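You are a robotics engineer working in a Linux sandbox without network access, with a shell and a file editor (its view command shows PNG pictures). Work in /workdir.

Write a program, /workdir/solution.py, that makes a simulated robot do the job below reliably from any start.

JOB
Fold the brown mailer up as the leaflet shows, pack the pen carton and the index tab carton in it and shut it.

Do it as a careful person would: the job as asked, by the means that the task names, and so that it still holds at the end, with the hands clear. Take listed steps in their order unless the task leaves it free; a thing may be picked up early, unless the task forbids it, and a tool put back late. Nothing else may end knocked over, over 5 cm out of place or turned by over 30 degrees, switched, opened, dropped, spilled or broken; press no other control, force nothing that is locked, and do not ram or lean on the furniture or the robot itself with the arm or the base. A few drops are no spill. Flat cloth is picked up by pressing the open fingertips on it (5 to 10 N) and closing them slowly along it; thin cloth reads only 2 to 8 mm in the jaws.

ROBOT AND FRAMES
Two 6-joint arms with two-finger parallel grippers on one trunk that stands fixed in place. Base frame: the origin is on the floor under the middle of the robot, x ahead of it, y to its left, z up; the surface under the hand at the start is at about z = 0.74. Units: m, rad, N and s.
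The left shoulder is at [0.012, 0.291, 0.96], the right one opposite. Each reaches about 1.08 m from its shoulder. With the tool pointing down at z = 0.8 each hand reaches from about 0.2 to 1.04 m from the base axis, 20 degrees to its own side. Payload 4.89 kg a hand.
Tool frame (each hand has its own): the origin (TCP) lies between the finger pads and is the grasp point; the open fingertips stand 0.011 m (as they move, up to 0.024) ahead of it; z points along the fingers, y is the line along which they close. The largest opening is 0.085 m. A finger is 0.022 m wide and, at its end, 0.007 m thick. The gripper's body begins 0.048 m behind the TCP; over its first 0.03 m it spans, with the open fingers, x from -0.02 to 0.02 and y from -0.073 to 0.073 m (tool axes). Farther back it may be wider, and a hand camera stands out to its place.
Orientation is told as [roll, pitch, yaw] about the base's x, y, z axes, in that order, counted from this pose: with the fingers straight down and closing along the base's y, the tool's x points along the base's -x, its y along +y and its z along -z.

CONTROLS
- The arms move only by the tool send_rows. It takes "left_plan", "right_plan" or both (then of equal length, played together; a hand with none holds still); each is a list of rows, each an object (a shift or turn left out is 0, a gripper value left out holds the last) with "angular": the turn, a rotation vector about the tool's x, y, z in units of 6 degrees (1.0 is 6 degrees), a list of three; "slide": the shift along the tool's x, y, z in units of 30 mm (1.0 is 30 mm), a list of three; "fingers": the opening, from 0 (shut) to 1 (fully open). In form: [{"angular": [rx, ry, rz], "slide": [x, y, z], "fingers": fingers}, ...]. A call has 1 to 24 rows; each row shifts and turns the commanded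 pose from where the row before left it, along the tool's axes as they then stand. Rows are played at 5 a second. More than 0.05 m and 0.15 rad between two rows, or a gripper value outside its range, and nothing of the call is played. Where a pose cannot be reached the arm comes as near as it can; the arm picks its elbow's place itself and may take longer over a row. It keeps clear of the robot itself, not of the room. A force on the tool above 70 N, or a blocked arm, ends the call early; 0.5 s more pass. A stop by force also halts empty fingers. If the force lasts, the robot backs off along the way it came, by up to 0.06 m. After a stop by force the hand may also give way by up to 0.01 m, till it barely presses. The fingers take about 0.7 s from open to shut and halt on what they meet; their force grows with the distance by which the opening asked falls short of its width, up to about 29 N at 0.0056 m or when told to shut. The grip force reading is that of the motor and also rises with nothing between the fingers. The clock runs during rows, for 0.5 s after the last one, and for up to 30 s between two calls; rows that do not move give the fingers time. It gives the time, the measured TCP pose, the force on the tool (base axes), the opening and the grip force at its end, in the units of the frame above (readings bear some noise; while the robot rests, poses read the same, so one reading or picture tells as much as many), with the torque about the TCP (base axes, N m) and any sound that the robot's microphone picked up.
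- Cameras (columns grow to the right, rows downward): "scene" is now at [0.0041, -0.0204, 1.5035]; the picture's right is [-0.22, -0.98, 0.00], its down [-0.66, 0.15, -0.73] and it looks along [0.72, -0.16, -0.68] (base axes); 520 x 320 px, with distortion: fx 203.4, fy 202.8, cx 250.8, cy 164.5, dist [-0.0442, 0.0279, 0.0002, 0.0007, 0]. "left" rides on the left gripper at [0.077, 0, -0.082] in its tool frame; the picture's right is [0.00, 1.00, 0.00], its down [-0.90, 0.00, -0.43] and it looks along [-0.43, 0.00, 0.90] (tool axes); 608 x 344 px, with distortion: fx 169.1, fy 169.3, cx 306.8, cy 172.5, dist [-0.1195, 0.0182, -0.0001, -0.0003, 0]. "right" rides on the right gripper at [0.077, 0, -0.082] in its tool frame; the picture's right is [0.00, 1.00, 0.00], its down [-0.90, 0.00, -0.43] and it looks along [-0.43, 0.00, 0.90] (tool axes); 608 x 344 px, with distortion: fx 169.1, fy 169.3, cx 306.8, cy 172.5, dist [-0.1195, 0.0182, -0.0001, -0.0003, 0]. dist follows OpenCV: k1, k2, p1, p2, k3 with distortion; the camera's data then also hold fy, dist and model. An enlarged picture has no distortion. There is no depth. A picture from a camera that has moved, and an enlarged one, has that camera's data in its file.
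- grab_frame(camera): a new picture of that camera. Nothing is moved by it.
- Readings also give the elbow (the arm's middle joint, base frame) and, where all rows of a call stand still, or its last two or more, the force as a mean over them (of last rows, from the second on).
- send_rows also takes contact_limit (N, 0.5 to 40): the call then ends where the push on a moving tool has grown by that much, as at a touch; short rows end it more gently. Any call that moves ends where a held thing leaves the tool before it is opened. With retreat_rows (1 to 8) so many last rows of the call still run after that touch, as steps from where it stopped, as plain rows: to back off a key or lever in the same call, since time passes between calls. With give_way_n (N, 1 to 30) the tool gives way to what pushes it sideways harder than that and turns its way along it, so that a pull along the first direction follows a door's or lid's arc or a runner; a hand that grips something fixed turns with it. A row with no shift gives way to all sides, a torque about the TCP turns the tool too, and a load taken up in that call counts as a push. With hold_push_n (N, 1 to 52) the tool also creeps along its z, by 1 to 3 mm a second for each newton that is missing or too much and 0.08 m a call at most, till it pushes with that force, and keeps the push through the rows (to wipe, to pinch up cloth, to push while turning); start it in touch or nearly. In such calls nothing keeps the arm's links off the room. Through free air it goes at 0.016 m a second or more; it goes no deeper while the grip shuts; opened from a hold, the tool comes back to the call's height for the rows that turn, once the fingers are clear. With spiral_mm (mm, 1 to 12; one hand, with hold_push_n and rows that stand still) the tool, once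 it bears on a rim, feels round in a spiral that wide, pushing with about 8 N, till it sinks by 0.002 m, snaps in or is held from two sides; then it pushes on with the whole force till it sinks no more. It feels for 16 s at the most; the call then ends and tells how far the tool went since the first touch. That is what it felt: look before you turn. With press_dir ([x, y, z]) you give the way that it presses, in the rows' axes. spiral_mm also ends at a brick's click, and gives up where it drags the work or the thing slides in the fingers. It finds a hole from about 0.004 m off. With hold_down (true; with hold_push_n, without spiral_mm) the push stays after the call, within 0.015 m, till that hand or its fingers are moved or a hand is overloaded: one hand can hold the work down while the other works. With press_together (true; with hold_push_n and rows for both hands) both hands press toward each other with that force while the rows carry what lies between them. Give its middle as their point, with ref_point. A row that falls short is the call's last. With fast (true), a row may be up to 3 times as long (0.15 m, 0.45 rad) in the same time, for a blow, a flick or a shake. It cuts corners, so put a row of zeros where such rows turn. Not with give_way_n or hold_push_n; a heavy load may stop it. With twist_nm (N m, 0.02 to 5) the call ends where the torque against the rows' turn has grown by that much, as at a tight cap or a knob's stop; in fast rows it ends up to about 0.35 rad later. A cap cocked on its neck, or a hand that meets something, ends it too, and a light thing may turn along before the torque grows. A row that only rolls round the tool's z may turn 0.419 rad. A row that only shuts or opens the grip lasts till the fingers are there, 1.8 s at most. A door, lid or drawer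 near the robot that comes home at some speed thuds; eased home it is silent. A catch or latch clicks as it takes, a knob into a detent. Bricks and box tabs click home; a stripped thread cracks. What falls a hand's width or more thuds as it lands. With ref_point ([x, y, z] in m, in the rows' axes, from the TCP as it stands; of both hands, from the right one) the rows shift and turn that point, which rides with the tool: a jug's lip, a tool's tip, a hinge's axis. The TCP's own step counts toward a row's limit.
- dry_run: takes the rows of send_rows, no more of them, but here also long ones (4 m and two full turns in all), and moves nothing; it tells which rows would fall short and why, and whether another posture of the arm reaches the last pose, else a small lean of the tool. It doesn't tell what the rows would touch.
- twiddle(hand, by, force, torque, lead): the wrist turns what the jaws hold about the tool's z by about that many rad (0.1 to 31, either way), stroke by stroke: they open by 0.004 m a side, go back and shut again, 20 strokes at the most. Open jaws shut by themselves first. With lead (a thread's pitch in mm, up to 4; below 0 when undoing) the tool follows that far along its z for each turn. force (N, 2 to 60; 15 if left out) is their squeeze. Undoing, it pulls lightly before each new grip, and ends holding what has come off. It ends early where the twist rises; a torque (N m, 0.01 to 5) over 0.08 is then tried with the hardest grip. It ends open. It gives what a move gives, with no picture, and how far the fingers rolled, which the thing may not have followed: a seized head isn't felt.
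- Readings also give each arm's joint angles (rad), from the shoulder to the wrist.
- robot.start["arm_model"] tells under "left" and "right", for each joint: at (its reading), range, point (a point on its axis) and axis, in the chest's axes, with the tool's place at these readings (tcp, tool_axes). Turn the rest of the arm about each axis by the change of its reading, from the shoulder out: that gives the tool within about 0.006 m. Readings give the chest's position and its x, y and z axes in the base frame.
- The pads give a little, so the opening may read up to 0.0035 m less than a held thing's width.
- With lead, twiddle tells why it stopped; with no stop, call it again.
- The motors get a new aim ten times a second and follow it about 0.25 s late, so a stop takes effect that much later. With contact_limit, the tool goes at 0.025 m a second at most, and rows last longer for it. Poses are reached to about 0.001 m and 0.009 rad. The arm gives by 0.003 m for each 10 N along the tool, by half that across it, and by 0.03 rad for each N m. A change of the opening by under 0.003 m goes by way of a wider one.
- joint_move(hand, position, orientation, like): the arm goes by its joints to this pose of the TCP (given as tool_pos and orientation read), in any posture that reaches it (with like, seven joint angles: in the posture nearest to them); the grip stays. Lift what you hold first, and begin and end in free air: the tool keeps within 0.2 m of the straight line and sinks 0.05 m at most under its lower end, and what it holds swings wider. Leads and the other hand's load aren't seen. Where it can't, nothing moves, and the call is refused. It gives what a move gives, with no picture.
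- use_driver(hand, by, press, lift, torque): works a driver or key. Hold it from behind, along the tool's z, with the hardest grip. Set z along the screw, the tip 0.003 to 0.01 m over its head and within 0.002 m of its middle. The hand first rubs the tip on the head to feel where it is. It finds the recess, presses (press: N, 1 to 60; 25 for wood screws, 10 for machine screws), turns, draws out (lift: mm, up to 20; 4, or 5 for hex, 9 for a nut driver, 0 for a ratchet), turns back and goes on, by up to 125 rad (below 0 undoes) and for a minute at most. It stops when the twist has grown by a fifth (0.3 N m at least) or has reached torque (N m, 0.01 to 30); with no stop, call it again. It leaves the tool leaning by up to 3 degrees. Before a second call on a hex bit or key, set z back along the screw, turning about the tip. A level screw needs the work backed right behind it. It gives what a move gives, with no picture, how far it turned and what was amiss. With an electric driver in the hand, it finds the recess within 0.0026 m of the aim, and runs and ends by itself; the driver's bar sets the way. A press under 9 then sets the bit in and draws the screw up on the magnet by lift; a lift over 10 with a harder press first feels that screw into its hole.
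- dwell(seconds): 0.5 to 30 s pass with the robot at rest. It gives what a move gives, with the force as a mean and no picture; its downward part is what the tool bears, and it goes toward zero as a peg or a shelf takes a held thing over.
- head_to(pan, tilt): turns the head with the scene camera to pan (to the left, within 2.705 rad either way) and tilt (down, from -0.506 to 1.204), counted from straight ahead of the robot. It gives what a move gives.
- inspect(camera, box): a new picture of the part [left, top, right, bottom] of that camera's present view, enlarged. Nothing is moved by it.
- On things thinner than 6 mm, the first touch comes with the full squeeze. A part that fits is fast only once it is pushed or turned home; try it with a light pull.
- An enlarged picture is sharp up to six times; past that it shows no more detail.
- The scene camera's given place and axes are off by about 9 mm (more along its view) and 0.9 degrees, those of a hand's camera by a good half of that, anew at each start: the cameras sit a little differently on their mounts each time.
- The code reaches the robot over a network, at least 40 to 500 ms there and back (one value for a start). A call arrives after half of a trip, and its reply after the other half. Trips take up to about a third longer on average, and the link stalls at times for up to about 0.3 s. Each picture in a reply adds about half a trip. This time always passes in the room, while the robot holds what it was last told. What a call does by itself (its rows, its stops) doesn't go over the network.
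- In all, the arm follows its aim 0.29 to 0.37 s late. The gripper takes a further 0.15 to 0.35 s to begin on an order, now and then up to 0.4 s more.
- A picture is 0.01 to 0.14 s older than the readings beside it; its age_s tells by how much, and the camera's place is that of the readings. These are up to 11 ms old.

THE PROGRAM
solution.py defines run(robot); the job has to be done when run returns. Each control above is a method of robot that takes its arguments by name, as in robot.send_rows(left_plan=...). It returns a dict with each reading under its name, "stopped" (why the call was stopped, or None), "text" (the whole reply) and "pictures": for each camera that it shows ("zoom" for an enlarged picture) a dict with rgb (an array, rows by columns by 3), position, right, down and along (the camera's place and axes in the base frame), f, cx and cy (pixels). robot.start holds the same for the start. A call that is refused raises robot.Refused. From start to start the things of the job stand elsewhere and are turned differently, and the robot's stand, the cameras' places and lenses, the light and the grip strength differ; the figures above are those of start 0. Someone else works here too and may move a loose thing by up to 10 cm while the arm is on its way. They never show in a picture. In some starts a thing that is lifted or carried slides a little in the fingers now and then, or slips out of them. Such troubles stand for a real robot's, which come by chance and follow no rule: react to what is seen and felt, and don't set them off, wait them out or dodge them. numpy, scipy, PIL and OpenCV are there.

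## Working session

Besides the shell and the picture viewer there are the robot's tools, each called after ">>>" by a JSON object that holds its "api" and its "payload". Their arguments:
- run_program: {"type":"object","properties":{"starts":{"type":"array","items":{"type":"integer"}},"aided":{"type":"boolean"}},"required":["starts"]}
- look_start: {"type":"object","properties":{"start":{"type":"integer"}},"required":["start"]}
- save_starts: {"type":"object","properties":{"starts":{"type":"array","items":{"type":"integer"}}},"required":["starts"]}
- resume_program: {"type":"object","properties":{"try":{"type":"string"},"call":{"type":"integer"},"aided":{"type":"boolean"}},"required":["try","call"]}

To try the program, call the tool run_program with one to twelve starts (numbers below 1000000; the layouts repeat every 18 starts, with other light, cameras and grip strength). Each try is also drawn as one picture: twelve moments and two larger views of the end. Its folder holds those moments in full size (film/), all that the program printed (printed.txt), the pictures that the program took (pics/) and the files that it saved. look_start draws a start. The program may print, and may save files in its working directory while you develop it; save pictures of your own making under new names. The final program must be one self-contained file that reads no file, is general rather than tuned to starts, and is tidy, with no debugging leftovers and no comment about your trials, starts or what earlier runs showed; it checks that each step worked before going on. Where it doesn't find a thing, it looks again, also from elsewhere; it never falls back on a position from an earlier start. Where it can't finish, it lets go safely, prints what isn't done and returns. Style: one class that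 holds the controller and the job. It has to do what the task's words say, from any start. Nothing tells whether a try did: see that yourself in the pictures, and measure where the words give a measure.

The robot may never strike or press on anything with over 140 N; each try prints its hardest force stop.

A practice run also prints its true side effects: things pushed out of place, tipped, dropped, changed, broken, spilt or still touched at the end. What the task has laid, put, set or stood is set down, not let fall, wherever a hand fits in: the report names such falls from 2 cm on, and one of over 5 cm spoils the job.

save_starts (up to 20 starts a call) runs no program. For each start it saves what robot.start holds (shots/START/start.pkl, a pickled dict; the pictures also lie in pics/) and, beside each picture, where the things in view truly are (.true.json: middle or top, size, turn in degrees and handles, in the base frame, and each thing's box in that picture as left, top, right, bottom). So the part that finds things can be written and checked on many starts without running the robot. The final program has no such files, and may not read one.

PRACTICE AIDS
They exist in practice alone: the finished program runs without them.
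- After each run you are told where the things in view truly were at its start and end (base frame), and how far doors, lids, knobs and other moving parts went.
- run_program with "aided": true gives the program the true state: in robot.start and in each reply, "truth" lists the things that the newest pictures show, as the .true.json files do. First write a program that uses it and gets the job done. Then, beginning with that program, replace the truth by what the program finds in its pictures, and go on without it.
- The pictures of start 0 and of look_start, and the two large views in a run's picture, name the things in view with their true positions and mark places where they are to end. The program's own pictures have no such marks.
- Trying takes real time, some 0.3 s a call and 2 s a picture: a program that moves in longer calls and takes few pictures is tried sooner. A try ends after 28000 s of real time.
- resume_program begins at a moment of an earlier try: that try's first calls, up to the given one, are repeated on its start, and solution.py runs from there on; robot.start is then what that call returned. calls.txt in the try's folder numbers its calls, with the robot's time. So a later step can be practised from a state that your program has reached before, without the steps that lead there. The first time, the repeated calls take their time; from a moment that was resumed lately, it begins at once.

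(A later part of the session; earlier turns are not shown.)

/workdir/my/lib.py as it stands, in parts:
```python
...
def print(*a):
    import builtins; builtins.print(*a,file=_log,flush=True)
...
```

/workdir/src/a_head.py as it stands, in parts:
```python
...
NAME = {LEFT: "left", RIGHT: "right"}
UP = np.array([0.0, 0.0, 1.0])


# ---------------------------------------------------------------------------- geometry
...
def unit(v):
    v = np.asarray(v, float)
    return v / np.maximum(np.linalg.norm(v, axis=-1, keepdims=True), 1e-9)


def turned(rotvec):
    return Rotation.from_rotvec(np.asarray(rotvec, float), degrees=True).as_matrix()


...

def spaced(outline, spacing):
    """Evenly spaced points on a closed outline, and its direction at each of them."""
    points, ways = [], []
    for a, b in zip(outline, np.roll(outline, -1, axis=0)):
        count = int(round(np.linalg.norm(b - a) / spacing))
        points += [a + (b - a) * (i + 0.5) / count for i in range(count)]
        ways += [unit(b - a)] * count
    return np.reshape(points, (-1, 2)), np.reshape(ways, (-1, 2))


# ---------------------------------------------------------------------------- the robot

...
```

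```bash
cd /workdir; sed -n '/^def run/,$p' runs/011_start5/solution.py | head -30; head -30 runs/011_start5/log.txt | cut -c1-200; for r in 004 005 006; do echo == $r; sed -n '/^def run/,$p' runs/${r}_start17/solution.py | head -22;  head -24 runs/${r}_start17/log.txt runs/${r}_start17/printed.txt 2>/dev/null| cut -c1-170; done
```

```text
def run(robot):
    b=setup(robot)
    R=frame([0,0,-1],y=V(-1,0,0))
    b.mv('right',at(M(0,0,150),R,85)); b.pic('right')
    press('right',M(0,0,3),R,85,3.5)
    p,R=b.cmd['right']
    b.mv('right',(p+[-0.03,0,0],R),sync=False,step=0.01);b.st('right');tpose(b)
    p,R=b.cmd['right']
    b.mv('right',(p,rz(D(-30))@R),sync=False,astep=0.08);b.st('right');tpose(b);print(b.last['right_wrist_torque'])
    b.mv('right',(p+[0,0,0.002],R),sync=False,astep=0.08);b.st('right');tpose(b);print(b.last['right_wrist_torque'])
    b.mv('right',(p-[0,0,0.004],R),(p-[0,0,0.004],rz(D(-8))@R),sync=False,astep=0.08);b.st('right');tpose(b);print(b.last['right_wrist_torque'])
    for i in range(2):
        p,R=b.cmd['right']; Q=rz(D(-90))@b.RM.T
        b.mv('right',(np.array([0.74,-0.28,0.74])+Q@(p-b.O),Q@R),sync=False,step=0.02,astep=0.08);b.st('right');tpose(b)
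    b.mv('right',(b.cmd['right'][0]+[0,0,0.15],));tpose(b); b.pic('right')
  pose [ 813.7 -382.2  740. ] -81.9 tilt 0
[5] press r [ 813.9 -382.8  753.4] e [0.  0.  3.3] F [-0.9, 0.5, 6.4] 
[6]  r [ 785.2 -382.9  753.8] e [ 1.3 -0.1  3.7] F [1.9, -0.1, 5.7] 
  pose [ 791.2 -383.6  740. ] -82.0 tilt 0
[7]  r [ 784.1 -382.8  753.6] e [0.2 0.  3.5] F [0.3, 0.3, 5.4] 
  pose [ 791.4 -383.6  740. ] -82.2 tilt 0
[0.04, 0.07, 0.16]
[8]  r [ 784.1 -382.8  753.7] e [0.2 0.  1.6] F [0.3, 1.1, 2.8] 
  pose [ 791.8 -383.6  740. ] -82.0 tilt 0
[0.0, 0.0, -0.06]
[9]  r [ 784.8 -382.9  752.8] e [ 0.9 -0.1  6.7] F [-0.7, -0.5, 12.8] 
  pose [ 791.6 -383.6  740. ] -82.2 tilt 0
[-0.02, 0.06, 0.32]
[10]  r [ 736.  -280.   752.9] e [ 3.5 -1.8  6.8] F [3.3, -4.0, 12.3] 
  pose [ 754.2 -327.   740. ] -89.0 tilt 0
  stopped: stopped in row 3 (right hand): the held thing left the tool; the commanded pose is now the measured one
[11]  r [ 726.5 -247.3  753.7] e [0. 0. 0.] F [-1.2, 0.6, 3.7] 
  pose [ 747.  -306.8  740. ] -90.0 tilt 0
  pose [ 747.2 -307.2  740. ] -89.8 tilt 0
== 004
def run(robot):
    b=Bot(robot); t0=time.time()
    b.last=robot.head_to(pan=-0.2,tilt=0.3)
    c=b.pic('scene')
    P=np.array([0.5,-0.12,1.25]); v=unit(P+[0,0,0.06]-c['position'])
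    for kind in (0,1):
        R=frame(np.cross(np.cross(v,[0,0,-1]),v),x=v*-1) if kind==0 else frame(np.cross(np.cross(v,[0,0,-1]),v),y=v)
        b.mv('right',(P,R,0)); b.st('right'); print(ik('right',P,R),b.last['right_joint angles'])
        for g in ((0,0.04,0.085) if kind==0 else (0,)):
            b.mv('right',(None,None,g)); 
            u=project(c,P-R[:,2]*0.04); z=b.zoom('scene',[u[0]-56,u[1]-35,u[0]+56,u[1]+35])
            u=project(c,P-R[:,2]*0.14); z2=b.zoom('scene',[u[0]-120,u[1]-75,u[0]+120,u[1]+75]) if g==0 else None
            pickle.dump((z,z2,b.meas('right')),open(f'grip_{kind}_{g}.pkl','wb'))
    b.last=robot.head_to(pan=-0.3,tilt=0.8)
    b.mv('right',([0.68,-0.54,0.9],R0,0),([0.68,-0.54,0.775],R0,0)); b.st('right')
    for z in (0.768,0.766,0.765,0.764,0.763,0.762,0.761,0.760,0.760,0.760,0.762,0.764,0.766,0.775):
        b.mv('right',([0.68,-0.54,z],R0),(None,),(None,),(None,)); b.st('right',z)
    b.mv('right',([0.68,-0.54,0.755],R0),step=0.002,contact_limit=3); b.st('right'); print(b.last['text'])
    b.mv('right',([0.68,-0.54,0.775],R0)); b.st('right')
    print(time.time()-t0)
==> runs/004_start17/printed.txt <==
[2 t=4.6]  right p [ 0.4989 -0.1197  1.2491] err mm [-1.1  0.3 -0.9] rot [-0.1 -0.2  0. ] F [-0.1, 0.3, 0.0] w 0.0001 
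(array([0.2529, 0.3366, 0.    , 0.851 , 0.7779, 1.3781, 0.4153]), np.float64(0.07272170913141285)) [0.255, 0.332, 0.0, 0.86, 0.785, 1.381, 0.417]
[10 t=13.5]  right p [ 0.4998 -0.1199  1.2502] err mm [-0.2  0.1  0.2] rot [-0.3 -0.1 -0.1] F [-0.3, -0.4, 0.5] w 0.0001 
(array([0.2529, 0.3366, 0.    , 0.851 , 0.7779, 1.3781, 1.9861]), np.float64(0.07272170913141285)) [0.255, 0.337, 0.0, 0.852, 0.778, 1.381, 1.991]
[14 t=21.8]  right p [ 0.6805 -0.541   0.7742] err mm [ 0.5 -1.  -0.8] rot [ 0.1  0.1 -0.1] F [-0.2, -1.0, -0.1] w 0.0001 
[15 t=23.4] 0.768 right p [ 0.6807 -0.5408  0.7667] err mm [ 0.7 -0.8 -1.3] rot [ 0.1  0.1 -0.1] F [-0.7, 0.3, -0.6] w 0.0001 
[16 t=25.0] 0.766 right p [ 0.6805 -0.5409  0.7659] err mm [ 0.5 -0.9 -0.1] rot [ 0.1  0.1 -0.1] F [-0.6, -0.6, 0.3] w 0.0001 
[17 t=26.6] 0.765 right p [ 0.6807 -0.5408  0.765 ] err mm [ 0.7 -0.8  0. ] rot [ 0.1  0.1 -0.1] F [-0.2, -0.1, 0.5] w 0.0001 
[18 t=28.3] 0.764 right p [ 0.6805 -0.5408  0.764 ] err mm [ 0.5 -0.8  0. ] rot [ 0.1  0.1 -0.1] F [-0.3, 0.2, -0.9] w 0.0001 
[19 t=29.9] 0.763 right p [ 0.68   -0.5407  0.7637] err mm [ 0.  -0.7  0.7] rot [ 0.1 -0.  -0.1] F [1.9, -0.7, 2.8] w 0.0001 
[20 t=31.6] 0.762 right p [ 0.68   -0.5407  0.7637] err mm [ 0.  -0.7  1.7] rot [ 0.1 -0.  -0.1] F [0.5, 0.0, 5.2] w 0.0001 
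[21 t=33.2] 0.761 right p [ 0.68   -0.5406  0.7636] err mm [ 0.  -0.6  2.6] rot [-0.1  0.1 -0.1] F [-1.2, -1.7, 7.7] w 0.0001 
[22 t=34.9] 0.76 right p [ 0.68   -0.5406  0.7636] err mm [ 0.  -0.6  3.6] rot [-0.1  0.1 -0.1] F [-2.9, -2.0, 9.9] w 0.0001 
[23 t=36.5] 0.76 right p [ 0.68   -0.5406  0.7636] err mm [ 0.  -0.6  3.6] rot [-0.1  0.1 -0.1] F [-2.2, -2.6, 9.4] w 0.0001 
[24 t=38.2] 0.76 right p [ 0.68   -0.5406  0.7636] err mm [ 0.  -0.6  3.6] rot [-0.1  0.1 -0.1] F [-1.8, -1.7, 9.3] w 0.0001 
[25 t=39.8] 0.762 right p [ 0.68   -0.5406  0.7637] err mm [ 0.  -0.6  1.7] rot [-0.1  0.1 -0.1] F [-0.1, -2.5, 5.3] w 0.0001 
[26 t=41.5] 0.764 right p [ 0.68   -0.5406  0.7637] err mm [ 0.  -0.6 -0.3] rot [ 0.1  0.1 -0.1] F [0.0, 0.4, 0.4] w 0.0001 
[27 t=43.1] 0.766 right p [ 0.6802 -0.5407  0.7661] err mm [ 0.2 -0.7  0.1] rot [ 0.1  0.1 -0.1] F [-0.5, -1.0, 0.2] w 0.0001 
[28 t=44.8] 0.775 right p [ 0.68   -0.5405  0.7746] err mm [ 0.  -0.5 -0.4] rot [ 0.1  0.1 -0.1] F [0.6, -0.5, -1.1] w 0.0001 
  stopped: stopped in row 8 (right hand): the force on the tool changed by as much as was asked; the commanded pose now lies on the row's line, as far along as the tool g
[29 t=47.0]  right p [ 0.6797 -0.5405  0.7639] err mm [0. 0. 0.] rot [0. 0. 0.] F [0.2, 0.7, 0.7] w 0.0001 
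time_s: 47.0
left_tool_pos: [0.5379, 0.1575, 0.9755]
left_orientation: [0.0, 0.0, 0.0]
== 005
def run(robot):
    b=Bot(robot); t0=time.time()
    RM=rz(D(-91.55)); O=np.array([0.716,-0.26,0.74])
    M=lambda x,y,z:O+RM@np.array([x,y,z])/1e3
    V=lambda x,y,z:RM@np.array([x,y,z],float)
    def at(P,R,off=(0,0,23.8)): return (P-R@np.array(off)/1e3,R,0)
    b.mv('right',([0.72,-0.30,0.95],R0)); b.pic('right'); print([t['name'] for t in robot.dwell(seconds=0.5)['truth']])
    Rr=frame([0,0,-1],x=V(0,-1,0))
    b.mv('right',at(M(40,-125,40),Rr,(-11,0,23.8)))
    Rl=frame(V(0.6,0,-0.8),x=V(0,1,0)); print(ik('left',*at(M(-50,25,3),Rl)[:2]))
    Rl=frame(V(0.6,0,-0.8),x=V(-1,0,0)); print(ik('left',*at(M(-50,25,3),Rl)[:2]))
    b.mv('left',at(M(-50,25,60),Rl),at(M(-50,25,15),Rl)); b.st('left')
    b.mv('left',at(M(-50,25,-5),Rl),step=0.003,contact_limit=3); b.st('left')
    b.mv('left',(b.cmd['left'][0]-[0,0,0.005],),(None,),(None,)); b.st('left')
    off=(-11,0,23.8)
    b.mv('right',at(M(40,-121,0.5),Rr,off),step=0.01);b.st('right')
    for y in (-117,-116,-115,-114):
        b.mv('right',at(M(40,y,0.5),Rr,off),(None,),(None,),(None,));b.st('right',y)
    for a in (3,6,10,15,20,30,40,50,60):
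        r=60; b.mv('right',at(M(40,-54-r*np.cos(D(a)),0.5+r*np.sin(D(a))),Rr,off),(None,),(None,),(None,),(None,),step=0.004);b.st('right',a); b.ang()
    for y in (-70,-56,-60,-65,-70,-80,-90,-56,-40,-56,-70,-90):
        b.mv('right',at(M(40,y,40),Rr,off),(None,),(None,),(None,),(None,),step=0.006);b.st('right',y); b.ang()
==> runs/005_start17/printed.txt <==
['brown mailer', 'pen carton', 'brown mailer inside', 'index tab carton', 'brown mailer right outer wall', 'brown mailer back wall', 'brown mailer front wall', 'brown mai
(array([ 0.4399,  1.1629,  0.    ,  0.9486,  2.4038,  0.9889, -2.6407]), np.float64(0.09002798873986162))
(array([ 0.4399,  1.1629,  0.    ,  0.9486,  2.4038,  0.9889, -1.0699]), np.float64(0.09002798873986162))
[4 t=9.9]  left p [ 0.7424 -0.1956  0.7743] err mm [-0.3  0.8  0.3] rot [ 0.1 -0.2  0.2] F [0.3, -1.0, 0.3] w 0.0 
  stopped: stopped in row 5 (left hand): the force on the tool changed by as much as was asked; the commanded pose now lies on the row's line, as far along as the tool go
[5 t=11.6]  left p [ 0.7426 -0.1961  0.7687] err mm [0. 0. 0.] rot [0. 0. 0.] F [-0.2, 0.3, 0.8] w 0.0 
[6 t=13.1]  left p [ 0.7425 -0.1961  0.7683] err mm [-0.1  0.   4.6] rot [-0.2 -0.  -0.1] F [-1.9, 0.9, 8.7] w 0.0 
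[7 t=14.7]  right p [ 0.5825 -0.2976  0.7656] err mm [-0.5 -1.2  1.3] rot [ 0.1 -0.   0.1] F [-0.5, -0.6, -0.2] w 0.0 
[8 t=16.4] -117 right p [ 0.5862 -0.2982  0.7659] err mm [-0.8 -1.7  1.6] rot [ 0.1 -0.1  0.1] F [-0.4, 0.1, 0.0] w 0.0 
[9 t=18.0] -116 right p [ 0.5877 -0.2986  0.7653] err mm [-0.3 -2.   1. ] rot [ 0.1 -0.1  0.1] F [0.5, 0.3, 0.5] w 0.0 
[10 t=19.7] -115 right p [ 0.5887 -0.2986  0.7652] err mm [-0.3 -2.   0.9] rot [ 0.1 -0.1  0.1] F [-0.8, 0.2, 0.3] w 0.0 
[11 t=21.3] -114 right p [ 0.5892 -0.2976  0.7656] err mm [-0.8 -1.   1.3] rot [0.  0.  0.1] F [-1.6, -0.3, -0.9] w 0.0 
[12 t=23.1] 3 right p [ 0.5896 -0.2979  0.7685] err mm [-0.4 -1.3  1.1] rot [ 0.1 -0.1  0.1] F [0.1, 0.2, -1.0] w 0.0 
   ANG  {'front wall': 1.0} [0.717, -0.26, 0.741] -91.0 0
[13 t=25.0] 6 right p [ 0.5905 -0.298   0.7718] err mm [ 0.2 -1.4  1.2] rot [ 0.1 -0.1  0.1] F [-0.5, -0.6, -0.4] w 0.0 
   ANG  {'front wall': 1.0} [0.717, -0.26, 0.741] -91.0 0
[14 t=27.0] 10 right p [ 0.5902 -0.298   0.7762] err mm [-0.7 -1.4  1.5] rot [ 0.1 -0.1  0.1] F [0.7, -0.6, -0.6] w 0.0 
   ANG  {'front wall': 1.0} [0.717, -0.26, 0.741] -91.0 0
[15 t=29.1] 15 right p [ 0.5915 -0.2981  0.7806] err mm [-0.5 -1.4  0.8] rot [ 0.1 -0.1  0.1] F [-0.2, -0.7, 0.4] w 0.0 
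   ANG  {'front wall': 1.0} [0.717, -0.26, 0.741] -91.0 0
[16 t=31.1] 20 right p [ 0.593  -0.2983  0.7855] err mm [-0.6 -1.6  0.7] rot [ 0.1 -0.1  0.1] F [1.4, -0.3, 0.4] w 0.0 
   ANG  {'front wall': 1.0} [0.717, -0.26, 0.741] -91.0 0
[17 t=33.3] 30 right p [ 0.5982 -0.298   0.7955] err mm [ 0.2 -1.2  1.2] rot [ 0.1 -0.1  0.1] F [0.6, 0.3, -0.8] w 0.0 
   ANG  {'front wall': 1.0} [0.717, -0.26, 0.741] -91.0 0
== 006
def run(robot):
    b=Bot(robot); t0=time.time()
    RM=rz(D(-91.55)); O=np.array([0.716,-0.26,0.74])
    M=lambda x,y,z:O+RM@np.array([x,y,z])/1e3
    V=lambda x,y,z:RM@np.array([x,y,z],float)
    def at(P,R,off=(0,0,23.8)): return (P-R@np.array(off)/1e3,R,0)
    b.mv('right',([0.72,-0.30,0.95],R0)); b.pic('right')
    Rr=frame([0,0,-1],x=V(0,-1,0))
    b.mv('right',at(M(40,-125,40),Rr,(-11,0,23.8)))
    Rl=frame(V(0.6,0,-0.8),x=V(-1,0,0))
    b.mv('left',at(M(-60,25,60),Rl),at(M(-60,25,15),Rl))
    b.mv('left',at(M(-60,25,-5),Rl),step=0.003,contact_limit=3)
    b.mv('left',(b.cmd['left'][0]-[0,0,0.008],),sync=False,wait=2); b.st('left')
    off=(-11,0,23.8)
    b.mv('right',at(M(40,-121,-5),Rr,off),step=0.01)
    b.mv('right',at(M(40,-118,-5),Rr,off),step=0.01)
    K=dict(sync=False,wait=6,step=0.005)
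    for y in (-116,-115,-114,-113):
        b.mv('right',at(M(40,y,-5),Rr,off),**K);b.st('right',y)
    for a in (3,6,10,15,20,30,40,50,60):
        r=59; b.mv('right',at(M(40,-54-r*np.cos(D(a)),-5+r*np.sin(D(a))),Rr,off),**K);b.st('right',a)
    for y in (-70,-56,-60,-65,-70,-80,-90,-56,-40,-56,-70,-90):
==> runs/006_start17/log.txt <==
[6]  l [ 743.2 -186.8  768. ] e [0.  0.1 7.6] F [-0.9, 0.5, 12.1] 
[9] -116 r [ 588.6 -296.6  758.4] e [ 0.6 -0.  -0.4] F [0.4, -0.2, -1.1] 
[10] -115 r [ 589.1 -296.9  758.6] e [ 0.1 -0.3 -0.2] F [-0.6, -0.3, -0.4] 
[11] -114 r [ 589.5 -297.1  758.7] e [-0.5 -0.5 -0.1] F [-1.9, -1.3, 0.2] 
[12] -113 r [ 590.6 -296.9  758.7] e [-0.4 -0.3 -0.1] F [-3.7, -1.9, 0.3] 
[13] 3 r [ 590.7 -296.7  761.5] e [-0.3 -0.1 -0.4] F [-1.9, 0.1, -1.1] fw=2
[14] 6 r [ 591.4 -297.   764.5] e [ 0.1 -0.4 -0.5] F [-2.9, -0.9, -1.4] fw=4
[15] 10 r [ 592.  -296.2  768.7] e [ 0.1  0.5 -0.3] F [-1.4, -0.1, -0.2] fw=4
[16] 15 r [ 593.8 -296.4  773.9] e [ 0.8  0.3 -0.2] F [0.2, 0.0, 0.3] 
[17] 20 r [ 595.3 -296.7  778.6] e [ 0.8  0.  -0.4] F [0.1, -0.6, -0.4] 
[18] 30 r [ 599.  -296.4  788.3] e [0.1 0.4 0. ] F [0.8, -0.1, 0.4] 
[19] 40 r [ 605.4 -296.8  795.9] e [ 0.6  0.2 -0.8] F [0.8, -0.2, 0.1] 
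[20] 50 r [ 612.2 -297.4  803.3] e [ 0.2 -0.2 -0.7] F [-0.1, -0.3, 0.9] 
[21] 60 r [ 620.5 -297.9  809. ] e [ 0.  -0.5 -0.9] F [0.1, -0.1, 0.9] 
[22] -70 r [ 633.9 -297.9  793.2] e [-0.  -0.1 -0.6] F [0.7, 0.8, 0.2] 
[23] -56 r [ 648.4 -298.7  793.9] e [ 0.5 -0.5  0.1] F [-0.5, -0.9, 0.1] 
[24] -60 r [ 644.7 -297.8  793.9] e [0.8 0.3 0.1] F [0.1, -0.6, 1.0] 
[25] -65 r [ 639.9 -297.9  794.2] e [1.  0.  0.4] F [0.4, -0.4, 0.3] 
[26] -70 r [ 634.4 -298.   794. ] e [ 0.5 -0.2  0.2] F [1.0, -0.1, 0.0] 
[27] -80 r [ 624.  -297.8  794.3] e [ 0.  -0.3  0.5] F [-0.1, 0.5, 0.1] 
[28] -90 r [ 615.  -297.   793.5] e [ 1.   0.3 -0.3] F [-0.4, 0.1, -0.3] 
[29] -56 r [ 648.7 -298.3  794.2] e [ 0.8 -0.1  0.4] F [-0.3, 0.0, 0.1] 
[30] -40 r [ 664.8 -298.   794. ] e [0.9 0.6 0.2] F [0.1, -0.6, 0.5] 
[31] -56 r [ 648.7 -297.5  793.7] e [ 0.8  0.7 -0.1] F [0.3, 0.1, 0.4] 

==> runs/006_start17/printed.txt <==
```

```bash
cd /workdir; python - <<'E'
s=open('src/a_head.py').read()
i=s.index('def spaced('); j=s.index('# ---------------------------------------------------------------------------- the robot')
s=s[:i]+s[j:]
s=s.replace('UP = np.array([0.0, 0.0, 1.0])\n','UP = np.array([0.0, 0.0, 1.0])\nTABLE = 740.0\n')
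open('src/a_head.py','w').write(s)
E
cat > src/b_vision.py <<'E'
# ---------------------------------------------------------------------------- the things
#
# A thing is a tree of flat panels. Its state is a dict of its "x", "y" and "yaw" on the
# table and of the fold of each panel. A panel's frame has its origin on its hinge, and its
# axes are those of the mailer as long as that lies flat.

Panel = namedtuple("Panel", "parent hinge corners rim outward thickness")
MAILER, PENS, TABS = "mailer", "pen carton", "index tab carton"
CARTON_SIZE = {PENS: (150, 45), TABS: (80, 50)}
CARTON_HEIGHT = 18
CARD = 3
WALL_X, WALL_HEIGHT = 89.5, 64.2


def panel(parent, hinge, outline, thickness=CARD):
    outline = np.array(outline, np.float32)
    if cv2.contourArea(outline, oriented=True) < 0:
        outline = outline[::-1]
    outline = np.pad(outline, [(0, 0), (0, 1)])
    corners = np.vstack([np.linspace(a, b, int(np.linalg.norm(b - a) / 9) + 1, endpoint=False)
                         for a, b in zip(outline, np.roll(outline, -1, axis=0))])
    pieces = np.roll(corners, -1, axis=0) - corners
    long = np.linalg.norm(pieces, axis=1) > 5
    return Panel(parent, np.array([*hinge, 0.0]), corners, (corners + pieces / 2)[long],
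                 unit(np.cross(pieces, UP))[long], thickness)


def mirrored(*right_half):
    return [*right_half, *[(-x, y) for x, y in reversed(right_half)]]


def mailer_panels():
    panels = {
        "base": panel(None, (0, 0), mirrored((93.1, -53.9), (93.1, 53.9))),
        "front": panel("base", (0, -53.9), mirrored((6, -51), (11, -61.2), (90, -61.2), (90, 0))),
        "back": panel("base", (0, 53.9), mirrored((90, 0), (90, 60.8))),
        "lid": panel("back", (0, 60.8), mirrored((82, 0), (82, 104.7))),
        "tuck": panel("lid", (0, 104.7), mirrored((77, 0), (77, 35), (71, 48), (57, 54.6))),
    }
    ear = np.array([(0, 4), (50, 4.6), (50, 42.6), (25.7, 56.6), (0, 58)])
    wing = [(0, 2.8), (12.5, 6.8), (24.5, 13.8), (38.5, 27.3), (51.2, 46.3), (51.2, 79.6), (0, 97.3)]
    inner = mirrored((51.2, 0), (48.1, 59.3), (37, 59.3), (36, 62), (21, 62), (20, 59.3))
    for side in NAME:
        for name, parent, hinge, outline in [
            ("front ear", "front", 90, ear * [1, -1]),
            ("back ear", "back", 90, ear),
            ("wing", "lid", 82.5, wing),
            ("outer", "base", 93.1, np.fliplr(mirrored((55.5, 0), (55.5, 61.2)))),
            ("top", (side, "outer"), 61.2, np.fliplr(mirrored((53, 0), (53, 6.8)))),
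            ("inner", (side, "top"), 6.8, np.fliplr(inner)),
        ]:
            panels[side, name] = panel(parent, (side * hinge, 0), np.multiply(outline, [side, 1]))
    return panels


PANELS = {MAILER: mailer_panels()} | {
    carton: {"base": panel(None, (0, 0), mirrored((x / 2, -y / 2), (x / 2, y / 2)), CARTON_HEIGHT)}
    for carton, (x, y) in CARTON_SIZE.items()}


def frames(thing, state):
    """The origin and the axes of each panel of a thing."""
    result = {}
    for name, part in PANELS[thing].items():
        if part.parent is None:
            origin = np.array([state["x"], state["y"], TABLE + part.thickness / 2])
            result[name] = origin, turned(UP * state["yaw"])
        else:
            origin, axes = result[part.parent]
            fold = turned(unit(np.cross(part.hinge, UP)) * state.get(name, 0))
            result[name] = origin + axes @ part.hinge, axes @ fold
    return result


def rims(thing, state):
    """Points on all panels' rims, with the way outward and the way to a face at each."""
    result = []
    for name, (origin, axes) in frames(thing, state).items():
        part = PANELS[thing][name]
        to_face = np.tile(axes[:, 2] * part.thickness / 2, (len(part.rim), 1))
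        result.append([origin + part.rim @ axes.T, part.outward @ axes.T, to_face])
    return np.concatenate(result, axis=1)


# ---------------------------------------------------------------------------- seeing
#
# Things are found by laying their outlines on the edges of their colours in the pictures.

View = namedtuple("View", "camera place axes focal centre distortion tint")
MOUNT_DOUBT = {"left": [5] * 3 + [0.6] * 3, "right": [5] * 3 + [0.6] * 3,
               "scene": [10, 10, 20] + [1] * 3}
CARD_OVER_TABLE = 0.096


def view_of(camera, picture):
    """A picture's tint is the log of its red over green, of green over blue, and of green."""
    red, green, blue = cv2.split(np.log(2 + cv2.GaussianBlur(
        np.float32(picture["rgb"]), (0, 0), 0.6)))
    left, _, right = np.linalg.svd([picture[key] for key in ("right", "down", "along")])
    return View(camera, 1000 * np.array(picture["position"]), (left @ right).T,
                np.array([picture["f"], picture.get("fy", picture["f"])]),
                np.array([picture["cx"], picture["cy"]]), picture.get("dist", [0] * 5),
                np.dstack([red - green, green - blue, green]))


def remounted(view, state):
    """A view with its camera shifted and turned on its mount as a state says."""
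    error = np.array([state.get((view.camera, i), 0) for i in range(6)])
    return view._replace(place=view.place + view.axes @ error[:3],
                         axes=view.axes @ turned(error[3:]))


def project(view, points):
    local = (points - view.place) @ view.axes
    x, y = np.moveaxis(local[..., :2] / np.maximum(local[..., 2:], 5), -1, 0)
    k1, k2, p1, p2, _ = view.distortion
    r = np.minimum(x * x + y * y, 7)
    gain = 1 + k1 * r + k2 * r * r + 2 * p1 * y + 2 * p2 * x
    return np.stack([x * gain + p2 * r, y * gain + p1 * r], -1) * view.focal + view.centre


def sample(image, pixels, beyond=0.0):
    """Values of an image at a two-dimensional array of pixels."""
    pixels = np.float32(np.clip(pixels, -9, 9999))
    return cv2.remap(image, pixels, None, cv2.INTER_LINEAR, borderValue=(beyond,) * 3)


def likeness(thing, view):
    """+1 where a view has the colour of a thing and -1 where not; the card's tint is zero."""
    red, yellow, light = cv2.split(view.tint)
    if thing == PENS:
        value = (-0.85 - red - yellow) / 0.3
    elif thing == TABS:
        value = np.minimum((red + yellow - 0.25) / 0.2, (yellow - 0.05) / 0.1)
    else:
        value = np.minimum(1 + 2 * red / CARD_OVER_TABLE, (0.25 - red) / 0.05)
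    return np.clip(value, -1, 1) * np.clip(5 * (light + 1.5), 0, 1)


def silhouette(thing, state, view):
    mask = np.zeros(view.tint.shape[:2], np.float32)
    for name, (origin, axes) in frames(thing, state).items():
        part = PANELS[thing][name]
        for z in np.linspace(-0.5, 0.5, part.thickness // CARD + 2) * part.thickness:
            pixels = project(view, origin + (part.corners + z * UP) @ axes.T)
            cv2.fillPoly(mask, [np.int32(8 * np.clip(pixels, -4e3, 4e3))], 1, shift=3)
    return mask


def scan(thing, state, views, span, turns):
    """The state within `span` of a guess, and turned by one of `turns`, that fits best."""
    step = 12 if thing == MAILER else 9
    grid = np.arange(-(span // step), span // step + 1) * step
    shifts = np.stack(np.meshgrid(grid, grid, [0]), -1).reshape(-1, 1, 3)
    middle = np.array([state["x"], state["y"], 0])
    points, outward, _ = rims(thing, state)[:, ::3 if thing == MAILER else 1]
    scores = np.zeros((len(turns), len(shifts)))
    for view in views:
        field = likeness(thing, view)
        beside = project(view, points + step * outward)
        free = sample(silhouette(thing, state, view), beside[None])[0] == 0
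        for score, turn in zip(scores, turns if free.any() else []):
            for way in (1, -1):
                probes = (points - way * step * outward - middle)[free] @ turned(UP * turn).T
                score += way * sample(field, project(view, middle + shifts + probes)).sum(1)
    turn, shift = np.unravel_index(scores.argmax(), scores.shape)
    x, y, _ = middle + shifts[shift, 0]
    return state | {"x": x, "y": y, "yaw": state["yaw"] + turns[turn]}


Edges = namedtuple("Edges", "index face pixels across expected")


def find_edges(thing, state, view, field, reach):
    """Where a view shows the outline, up to `reach` (in pixels, or in mm if those are more)."""
    points, outward, to_face = rims(thing, state)
    pixels = project(view, points)
    normal = unit(project(view, points + unit(np.cross(outward, to_face))) - pixels)[:, ::-1] * [1, -1]
    normal *= np.sign(np.sum((project(view, points + outward) - pixels) * normal, 1))[:, None]
    face = np.sign(np.sum((project(view, points + to_face) - pixels) * normal, 1))[:, None]
    pixels = project(view, points + face * to_face)
    normal *= np.maximum(1, view.focal[0] / np.linalg.norm(points - view.place, axis=1))[:, None]

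    def along(image, offsets, beyond=0.0):
        return sample(image, pixels[:, None] + offsets[..., None] * normal[:, None], beyond)

    expected = along(silhouette(thing, state, view), np.array([2.5, 5]), 1.0).max(1) < 0.1
    offsets = np.arange(-reach - 3, reach + 3.1, 0.5)
    kernel = np.sign(np.arange(6, -7, -1))[None] / 12
    contrast = cv2.filter2D(along(field, offsets), -1, kernel)[:, 6:-6]
    best = np.argmax(contrast - 0.02 * np.abs(offsets[6:-6]), axis=1)
    found = expected & (contrast[np.arange(len(best)), best] > 0.55)
    shift = offsets[6:-6][best, None]
    for _ in range(2):
        shift = shift + along(field, shift + np.array([-0.5, 0, 0.5])).mean(1, keepdims=True)
    across = normal / np.maximum(np.sum(normal ** 2, axis=1, keepdims=True), 1)
    return Edges(np.flatnonzero(found), face[found], (pixels + shift * normal)[found],
                 across[found], np.flatnonzero(expected))


Fit = namedtuple("Fit", "state doubt matched expected")


def fit(thing, state, views, doubt):
    """Refine those values of a state that `doubt` names, with how far off each may be."""
    names, scales = list(doubt), np.array(list(doubt.values()), float)
    start = np.array([state.get(name, 0) for name in names], float)
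    fields = [likeness(thing, view) for view in views]

    def state_at(change):
        return state | dict(zip(names, start + scales * change))

    def misses(change, edges):
        now = state_at(change)
        points, _, to_face = rims(thing, now)
        return np.concatenate([
            np.sum((project(remounted(view, now), points[e.index] + e.face * to_face[e.index])
                    - e.pixels) * e.across, axis=1) for view, e in zip(views, edges)])

    change, nudges = np.zeros(len(names)), np.eye(len(names))
    for reach in (14, 14, 10, 7, 5, 3, 3):
        now = state_at(change)
        edges = [find_edges(thing, now, remounted(view, now), field, reach)
                 for view, field in zip(views, fields)]
        miss = misses(change, edges)
        slope = np.array([misses(change + nudge / 100, edges) - miss for nudge in nudges]) * 100
        for _ in range(4):
            weighted = slope / (1 + (miss / (0.4 * reach)) ** 2) ** 2
            firmness = weighted @ slope.T + nudges
            step = -np.linalg.solve(firmness, weighted @ miss + change)
            change, miss = change + step, miss + step @ slope
    left = scales * np.sqrt(np.diag(np.linalg.inv(firmness)))
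    matched = np.concatenate([e.index for e in edges])[np.abs(miss) < 1.8]
    return Fit(state_at(change), dict(zip(names, left)), matched,
               np.concatenate([e.expected for e in edges]))


def table_grid(xs, ys, height=0):
    return np.stack(np.meshgrid(xs, ys, [TABLE + height], indexing="ij"), -1)[:, :, 0]


def tint_at(view, points):
    """The tints that a view shows at points, where it shows them and they aren't dark."""
    tints = sample(view.tint, project(view, points), np.nan).reshape(-1, 3)
    tints = tints[~np.isnan(tints[:, 0])]
    return tints[tints[:, 2] > np.percentile(tints[:, 2], 80) - 0.7]


E
cat > my/vis.py <<'E'
import sys,json,glob,time,cv2,numpy as np
np.set_printoptions(precision=2,suppress=True,linewidth=200)
exec(open('/workdir/src/a_head.py').read()+open('/workdir/src/b_vision.py').read())
def loadpic(f):
    c=json.load(open(f[:-4]+'.json')); c['rgb']=cv2.imread(f)[:,:,::-1].copy(); return c
def load(f):
    cam=f.split('_')[-1][:-4]; return view_of('scene' if cam=='zoom' else cam,loadpic(f))
def truth(s):
    T={}
    for f in glob.glob(f'/workdir/shots/{s}/pics/*.true.json'):
        for t in json.load(open(f))['things']: T[t['name']]=t
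    return T
def rgb(v):
    r,y,l=cv2.split(v.tint); im=np.exp(np.dstack([l-y,l,l+r])); return np.uint8(np.clip(255*(im/np.percentile(im,97))**.8,0,255))
def draw(thing,state,v,k=1,field=False,im=None):
    v=remounted(v,state); f=likeness(thing,v)
    if im is None:
        im=cv2.cvtColor(np.uint8(127+100*f),cv2.COLOR_GRAY2BGR) if field else rgb(v)
        im=cv2.resize(im,None,fx=k,fy=k)
    e=find_edges(thing,state,v,f,3); P=project(v,rims(thing,state)[0])
    for i in e.expected: cv2.circle(im,tuple(np.int32((P[i]+.5)*k)),1,(0,200,0) if i in e.index else (0,0,255),-1)
    return im
def sheet(ims,cols,f='/workdir/my/a.png'):
    h=max(i.shape[0] for i in ims); w=max(i.shape[1] for i in ims)
    ims=[np.pad(i,[(0,h-i.shape[0]),(0,w-i.shape[1]),(0,0)]) for i in ims]
    while len(ims)%cols: ims.append(ims[0]*0)
    cv2.imwrite(f,np.vstack([np.hstack(ims[i:i+cols]) for i in range(0,len(ims),cols)]))
def survey(s,use=range(9)):
    fs=sorted(glob.glob(f'/workdir/runs/035_start{s}/pics/*.png'))[3:]; V=[load(f) for f in fs]
    top=V[1]; t=tint_at(top,table_grid(np.arange(700,1050,10),np.arange(-550,100,10)))
    t0=np.median(t[t[:,0]<np.median(t[:,0])],0)+[CARD_OVER_TABLE,CARD_OVER_TABLE,-.2]
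    top=top._replace(tint=top.tint-np.float32(t0))
    st=scan(MAILER,dict(x=820,y=-340,yaw=0),[top],240,np.arange(-180,180,8))
    st=fit(MAILER,st,[top],dict(x=20,y=20,yaw=8)).state
    o,a=frames(MAILER,st)['base']; G=o+(table_grid(np.arange(-60,61,10),np.arange(-80,240,10))-[0,0,TABLE])@a.T
    tone={c:np.median(np.vstack([tint_at(v,G) for v in V if v.camera==c]),0) for c in MOUNT_DOUBT}
    V=[v._replace(tint=v.tint-tone[v.camera]) for v in V]
    F=fit(MAILER,st,[V[i] for i in use],dict(x=20,y=20,yaw=8)|{(c,i):d for c in MOUNT_DOUBT for i,d in enumerate(MOUNT_DOUBT[c])})
    return V,F
if __name__=='__main__':
  for s in (0,1,2,4,7,8,13,14):
    t=time.time(); V,F=survey(s); T=truth(s); st=F.state; fr=frames(MAILER,st)
    E=[fr['base'][0][:2]-1e3*np.array(T['brown mailer']['centre'][:2])]
    for k,n in (('back','back wall'),('front','front wall'),('lid','lid'),('tuck','tuck flap'),((1,'outer'),'right outer wall'),((-1,'outer'),'left outer wall'),((1,'inner'),'right inner wall'),((-1,'inner'),'left inner wall')):
        if 'brown mailer '+n in T: E.append(fr[k][0][:2]-1e3*np.array(T['brown mailer '+n]['pivot'][:2]))
    print(s,'t%.1f'%(time.time()-t),np.mean(E,0),'yaw %.1f %d'%(st['yaw'],T['brown mailer']['yaw']),len(F.matched),len(F.expected),np.array([F.doubt[k] for k in('x','y','yaw')]),*[np.array([st[c,i] for i in range(6)]).round(1) for c in MOUNT_DOUBT])
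    if s==4: sheet([draw(MAILER,st,v,field=True) for v in V],3)
  print(*[np.array([F.doubt[c,i] for i in range(6)]) for c in MOUNT_DOUBT])
E
python my/vis.py
```

```text
0 t2.1 [-0.69 -0.7 ] yaw 73.8 74 1384 1671 [0.19 0.17 0.14] [ 0.9  5.2  7.1 -0.7  0.3 -0.7] [ 0.5 -2.4  3.4 -0.5  0.  -0.4] [-0.1  5.4 -5.3  0.2  0.3 -0.4]
1 t3.1 [0.62 0.25] yaw -21.2 -21 1545 1670 [0.48 0.18 0.15] [-0.4 -1.  -9.9 -0.4  0.8 -0.1] [ 8.8  2.  -2.4 -0.4  0.3 -0.6] [ 1.1  1.7 -4.   0.3  0.5 -0.1]
2 t2.6 [ 0.28 -0.87] yaw -181.5 178 1726 1755 [0.26 0.14 0.13] [ 2.5  6.3 -3.  -0.2 -0.3  0.3] [  4.2  -4.9 -12.6   0.1  -0.   -0.6] [ 2.   7.1  4.4 -0.4  0.1 -0.3]
4 t3.0 [ 1.41 -0.91] yaw -74.1 -74 1566 1708 [0.27 0.2  0.15] [  1.    3.7 -13.1  -0.2   0.1  -0.1] [-3.   3.5  1.4 -0.3  0.3  0. ] [ -8.9   2.2 -11.5  -0.8   0.    0.2]
7 t1.6 [-1.31 -1.63] yaw -121.1 -121 1060 1598 [0.41 0.35 0.19] [-3.4 -0.3  5.2  0.1  0.5 -0.1] [  1.6   6.  -14.3   0.1   0.2   0.2] [-5.8 -2.3 -2.8  0.6  0.5 -0.3]
8 t1.9 [-0.31 -1.49] yaw -179.8 -180 1530 1680 [0.18 0.18 0.15] [ -3.4   2.2 -16.3  -0.7   0.1  -0.1] [ 3.8  1.2  5.   0.4 -0.2  0.2] [ 1.4 -1.4 -1.8 -0.5 -0.3  0.7]
13 t1.9 [ 0.56 -0.81] yaw -37.6 -38 1677 1750 [0.16 0.25 0.13] [-1.1  7.3  2.4 -0.8 -0.3  0. ] [ 1.5  2.9 -0.8 -0.1 -0.1  0.1] [-4.3  4.8  9.3 -0.6  0.1 -0.5]
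14 t2.3 [ 0.38 -2.1 ] yaw -62.4 -63 1345 1680 [0.47 0.2  0.18] [-1.9  5.6 -7.3 -0.5 -0.  -0.3] [-1.7  4.9 -8.9 -0.1 -0.   0.2] [-7.3 -3.  13.7 -0.2  0.3 -0.3]
[1.21 1.18 0.95 0.11 0.11 0.18] [0.69 0.87 0.33 0.12 0.1  0.17] [3.17 1.84 1.38 0.09 0.16 0.13]
```

View /workdir/my/a.png

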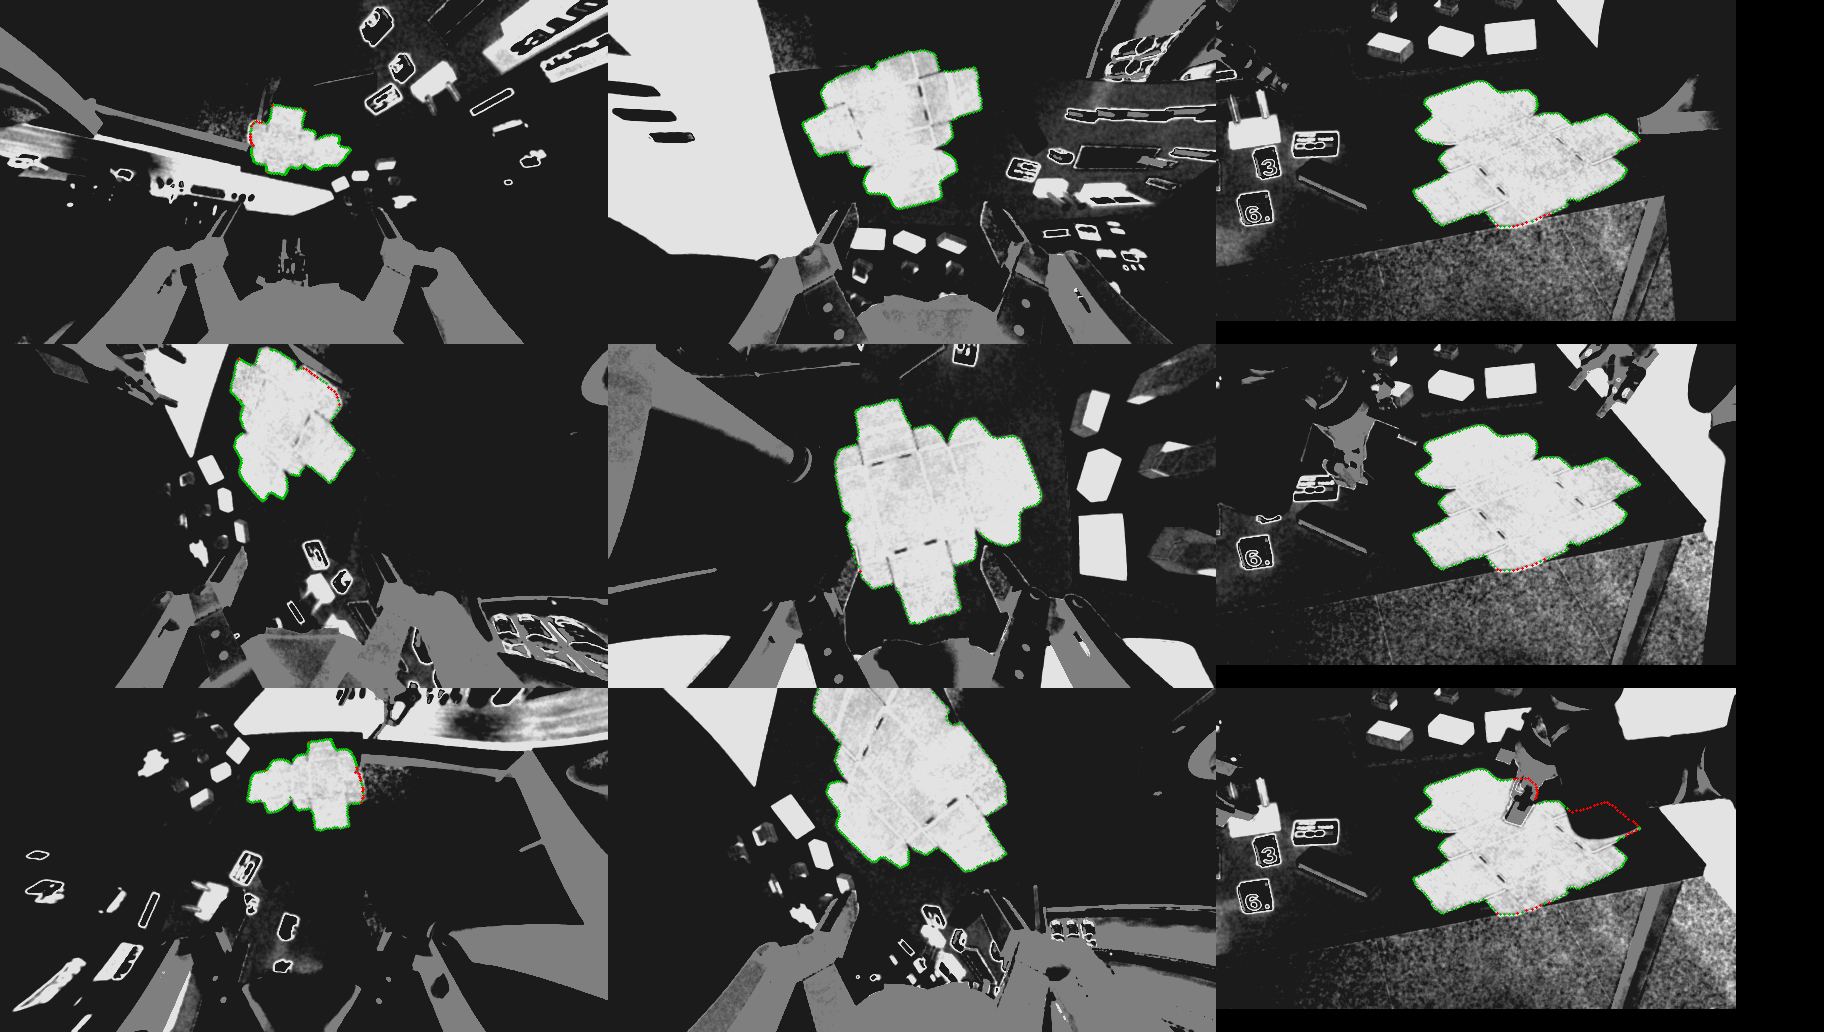

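```bash
cd /workdir; cat > my/t.py <<'E'
import sys; sys.path.insert(0,'my')
import vis; from vis import *
def remounted(view,state):
    e=np.array([state.get((view.camera,i),0) for i in range(11)]); d=list(view.distortion); d[0]+=e[9]/100; d[1]+=e[10]/100
    return view._replace(place=view.place+view.axes@e[:3],axes=view.axes@turned(e[3:6]),focal=view.focal*(1+e[6]/100),centre=view.centre+e[7:9],distortion=d)
vis.remounted=remounted
def err(s,st):
    T=truth(s); fr=frames(MAILER,st)
    E=[fr['base'][0][:2]-1e3*np.array(T['brown mailer']['centre'][:2])]
    for k,n in (('back','back wall'),('front','front wall'),('lid','lid'),('tuck','tuck flap'),((1,'outer'),'right outer wall'),((-1,'outer'),'left outer wall'),((1,'inner'),'right inner wall'),((-1,'inner'),'left inner wall')):
        if 'brown mailer '+n in T: E.append(fr[k][0][:2]-1e3*np.array(T['brown mailer '+n]['pivot'][:2]))
    return np.mean(E,0)
base={k:list(v) for k,v in MOUNT_DOUBT.items()}
for extra in ([],[2],[2,2,2,1,.3]):
  print(extra)
  for c in ('left','right'): MOUNT_DOUBT[c]=base[c]+extra
  for s in (0,1,2,4,7,8,13,14):
    V,F=survey(s); st=F.state; R=[]
    for v in V:
        v=remounted(v,st); e=find_edges(MAILER,st,v,likeness(MAILER,v),3); P,_,U=rims(MAILER,st)
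        m=np.sum((project(v,P[e.index]+e.face*U[e.index])-e.pixels)*e.across,1); R.append((np.median(m),m.std()) if len(m) else (9,9))
    R=np.array(R)
    print(s,err(s,st).round(1),len(F.matched),'bias',R[:,0].reshape(3,3).mean(0),'sd',R[:,1].reshape(3,3).mean(0),*[np.array([st[c,i] for i in [2,*range(6,6+len(extra))]]).round(1) for c in ('left','right')])
    if s==7: sheet([draw(MAILER,st,v,field=True) for v in V[:6]],3)
E
python my/t.py
```

```text
[]
0 [-0.7 -0.7] 1384 bias [0.12 0.07 0.07] sd [0.53 0.37 0.53] [7.1] [3.4]
1 [0.6 0.2] 1545 bias [0.12 0.08 0.03] sd [0.36 0.33 0.32] [-9.9] [-2.4]
2 [ 0.3 -0.9] 1726 bias [0.13 0.1  0.03] sd [0.31 0.33 0.25] [-3.] [-12.6]
4 [ 1.4 -0.9] 1566 bias [0.13 0.04 0.04] sd [0.62 0.35 0.47] [-13.1] [1.4]
7 [-1.3 -1.6] 1060 bias [0.13 0.05 0.05] sd [0.39 0.44 0.39] [5.2] [-14.3]
8 [-0.3 -1.5] 1530 bias [0.09 0.07 0.01] sd [0.45 0.34 0.31] [-16.3] [5.]
13 [ 0.6 -0.8] 1677 bias [0.11 0.04 0.02] sd [0.44 0.34 0.37] [2.4] [-0.8]
14 [ 0.4 -2.1] 1345 bias [0.2  0.05 0.03] sd [0.54 0.48 0.4 ] [-7.3] [-8.9]
[2]
0 [-0.4 -0.6] 1387 bias [0.09 0.06 0.07] sd [0.5  0.34 0.53] [14.1 -1.7] [ 6.2 -1. ]
1 [0.4 0.4] 1543 bias [0.07 0.06 0.03] sd [0.35 0.33 0.32] [-3.3 -1.4] [-0.9 -0.4]
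2 [ 0.5 -0.7] 1728 bias [0.08 0.08 0.03] sd [0.32 0.33 0.25] [ 3.  -1.5] [-8.5 -1.1]
4 [ 1.5 -0.9] 1560 bias [0.09 0.03 0.04] sd [0.63 0.35 0.47] [-4.2 -1.8] [1.4 0. ]
7 [-1.1 -1.8] 1057 bias [0.13 0.05 0.05] sd [0.4  0.47 0.39] [ 5.6 -0.1] [-7.5 -1.8]
8 [-0.2 -1.2] 1533 bias [0.05 0.07 0.01] sd [0.48 0.34 0.31] [-11.   -1.3] [ 5.5 -0.2]
13 [ 0.6 -0.8] 1678 bias [0.1  0.03 0.02] sd [0.44 0.34 0.37] [ 3.6 -0.3] [-0.  -0.2]
14 [ 0.5 -2. ] 1344 bias [0.14 0.04 0.03] sd [0.53 0.45 0.4 ] [ 1.2 -1.6] [-5.9 -0.8]
[2, 2, 2, 1, 0.3]
0 [-0.3 -0.6] 1387 bias [0.07 0.04 0.07] sd [0.48 0.33 0.53] [12.4 -1.2 -1.5 -1.7  0.1  0.1] [ 4.1 -0.4 -1.5 -0.7  0.2 -0. ]
1 [0.3 0.4] 1544 bias [0.07 0.06 0.03] sd [0.35 0.32 0.32] [-0.8 -1.5 -1.5 -1.7  0.1 -0.1] [-1.6 -0.2 -1.1 -0.9 -0.   0. ]
2 [ 0.5 -0.7] 1727 bias [0.07 0.08 0.03] sd [0.31 0.32 0.25] [ 2.7 -1.3  0.  -1.5  0.4  0.1] [-8.5 -1.1 -0.2 -1.1  0.2  0. ]
4 [ 1.4 -0.8] 1563 bias [0.1  0.02 0.04] sd [0.63 0.32 0.47] [-2.1 -1.8  0.2 -1.5 -0.2  0.1] [-0.3  0.3 -2.1 -1.4  0.4 -0. ]
7 [-1.2 -1.6] 1055 bias [0.13 0.03 0.05] sd [0.44 0.46 0.39] [ 4.1  0.  -1.1  0.6  0.3  0. ] [-8.8 -1.3 -0.7 -1.  -0.3  0. ]
8 [-0.2 -1.1] 1534 bias [0.05 0.05 0.01] sd [0.47 0.33 0.31] [-8.7 -1.3 -0.5 -1.8  0.  -0.1] [ 6.1 -0.3 -0.4 -1.7  0.1 -0. ]
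13 [ 0.7 -0.8] 1682 bias [0.08 0.04 0.02] sd [0.43 0.31 0.37] [ 5.  -0.3 -0.1 -2.3  0.1  0. ] [-1.   0.3 -1.2 -0.9 -0.2  0. ]
14 [ 0.4 -1.9] 1347 bias [0.13 0.03 0.03] sd [0.5  0.44 0.4 ] [ 3.  -1.6 -0.4 -1.3 -0.2  0. ] [-7.8 -0.5 -1.9 -1.1  0.4  0.2]
```

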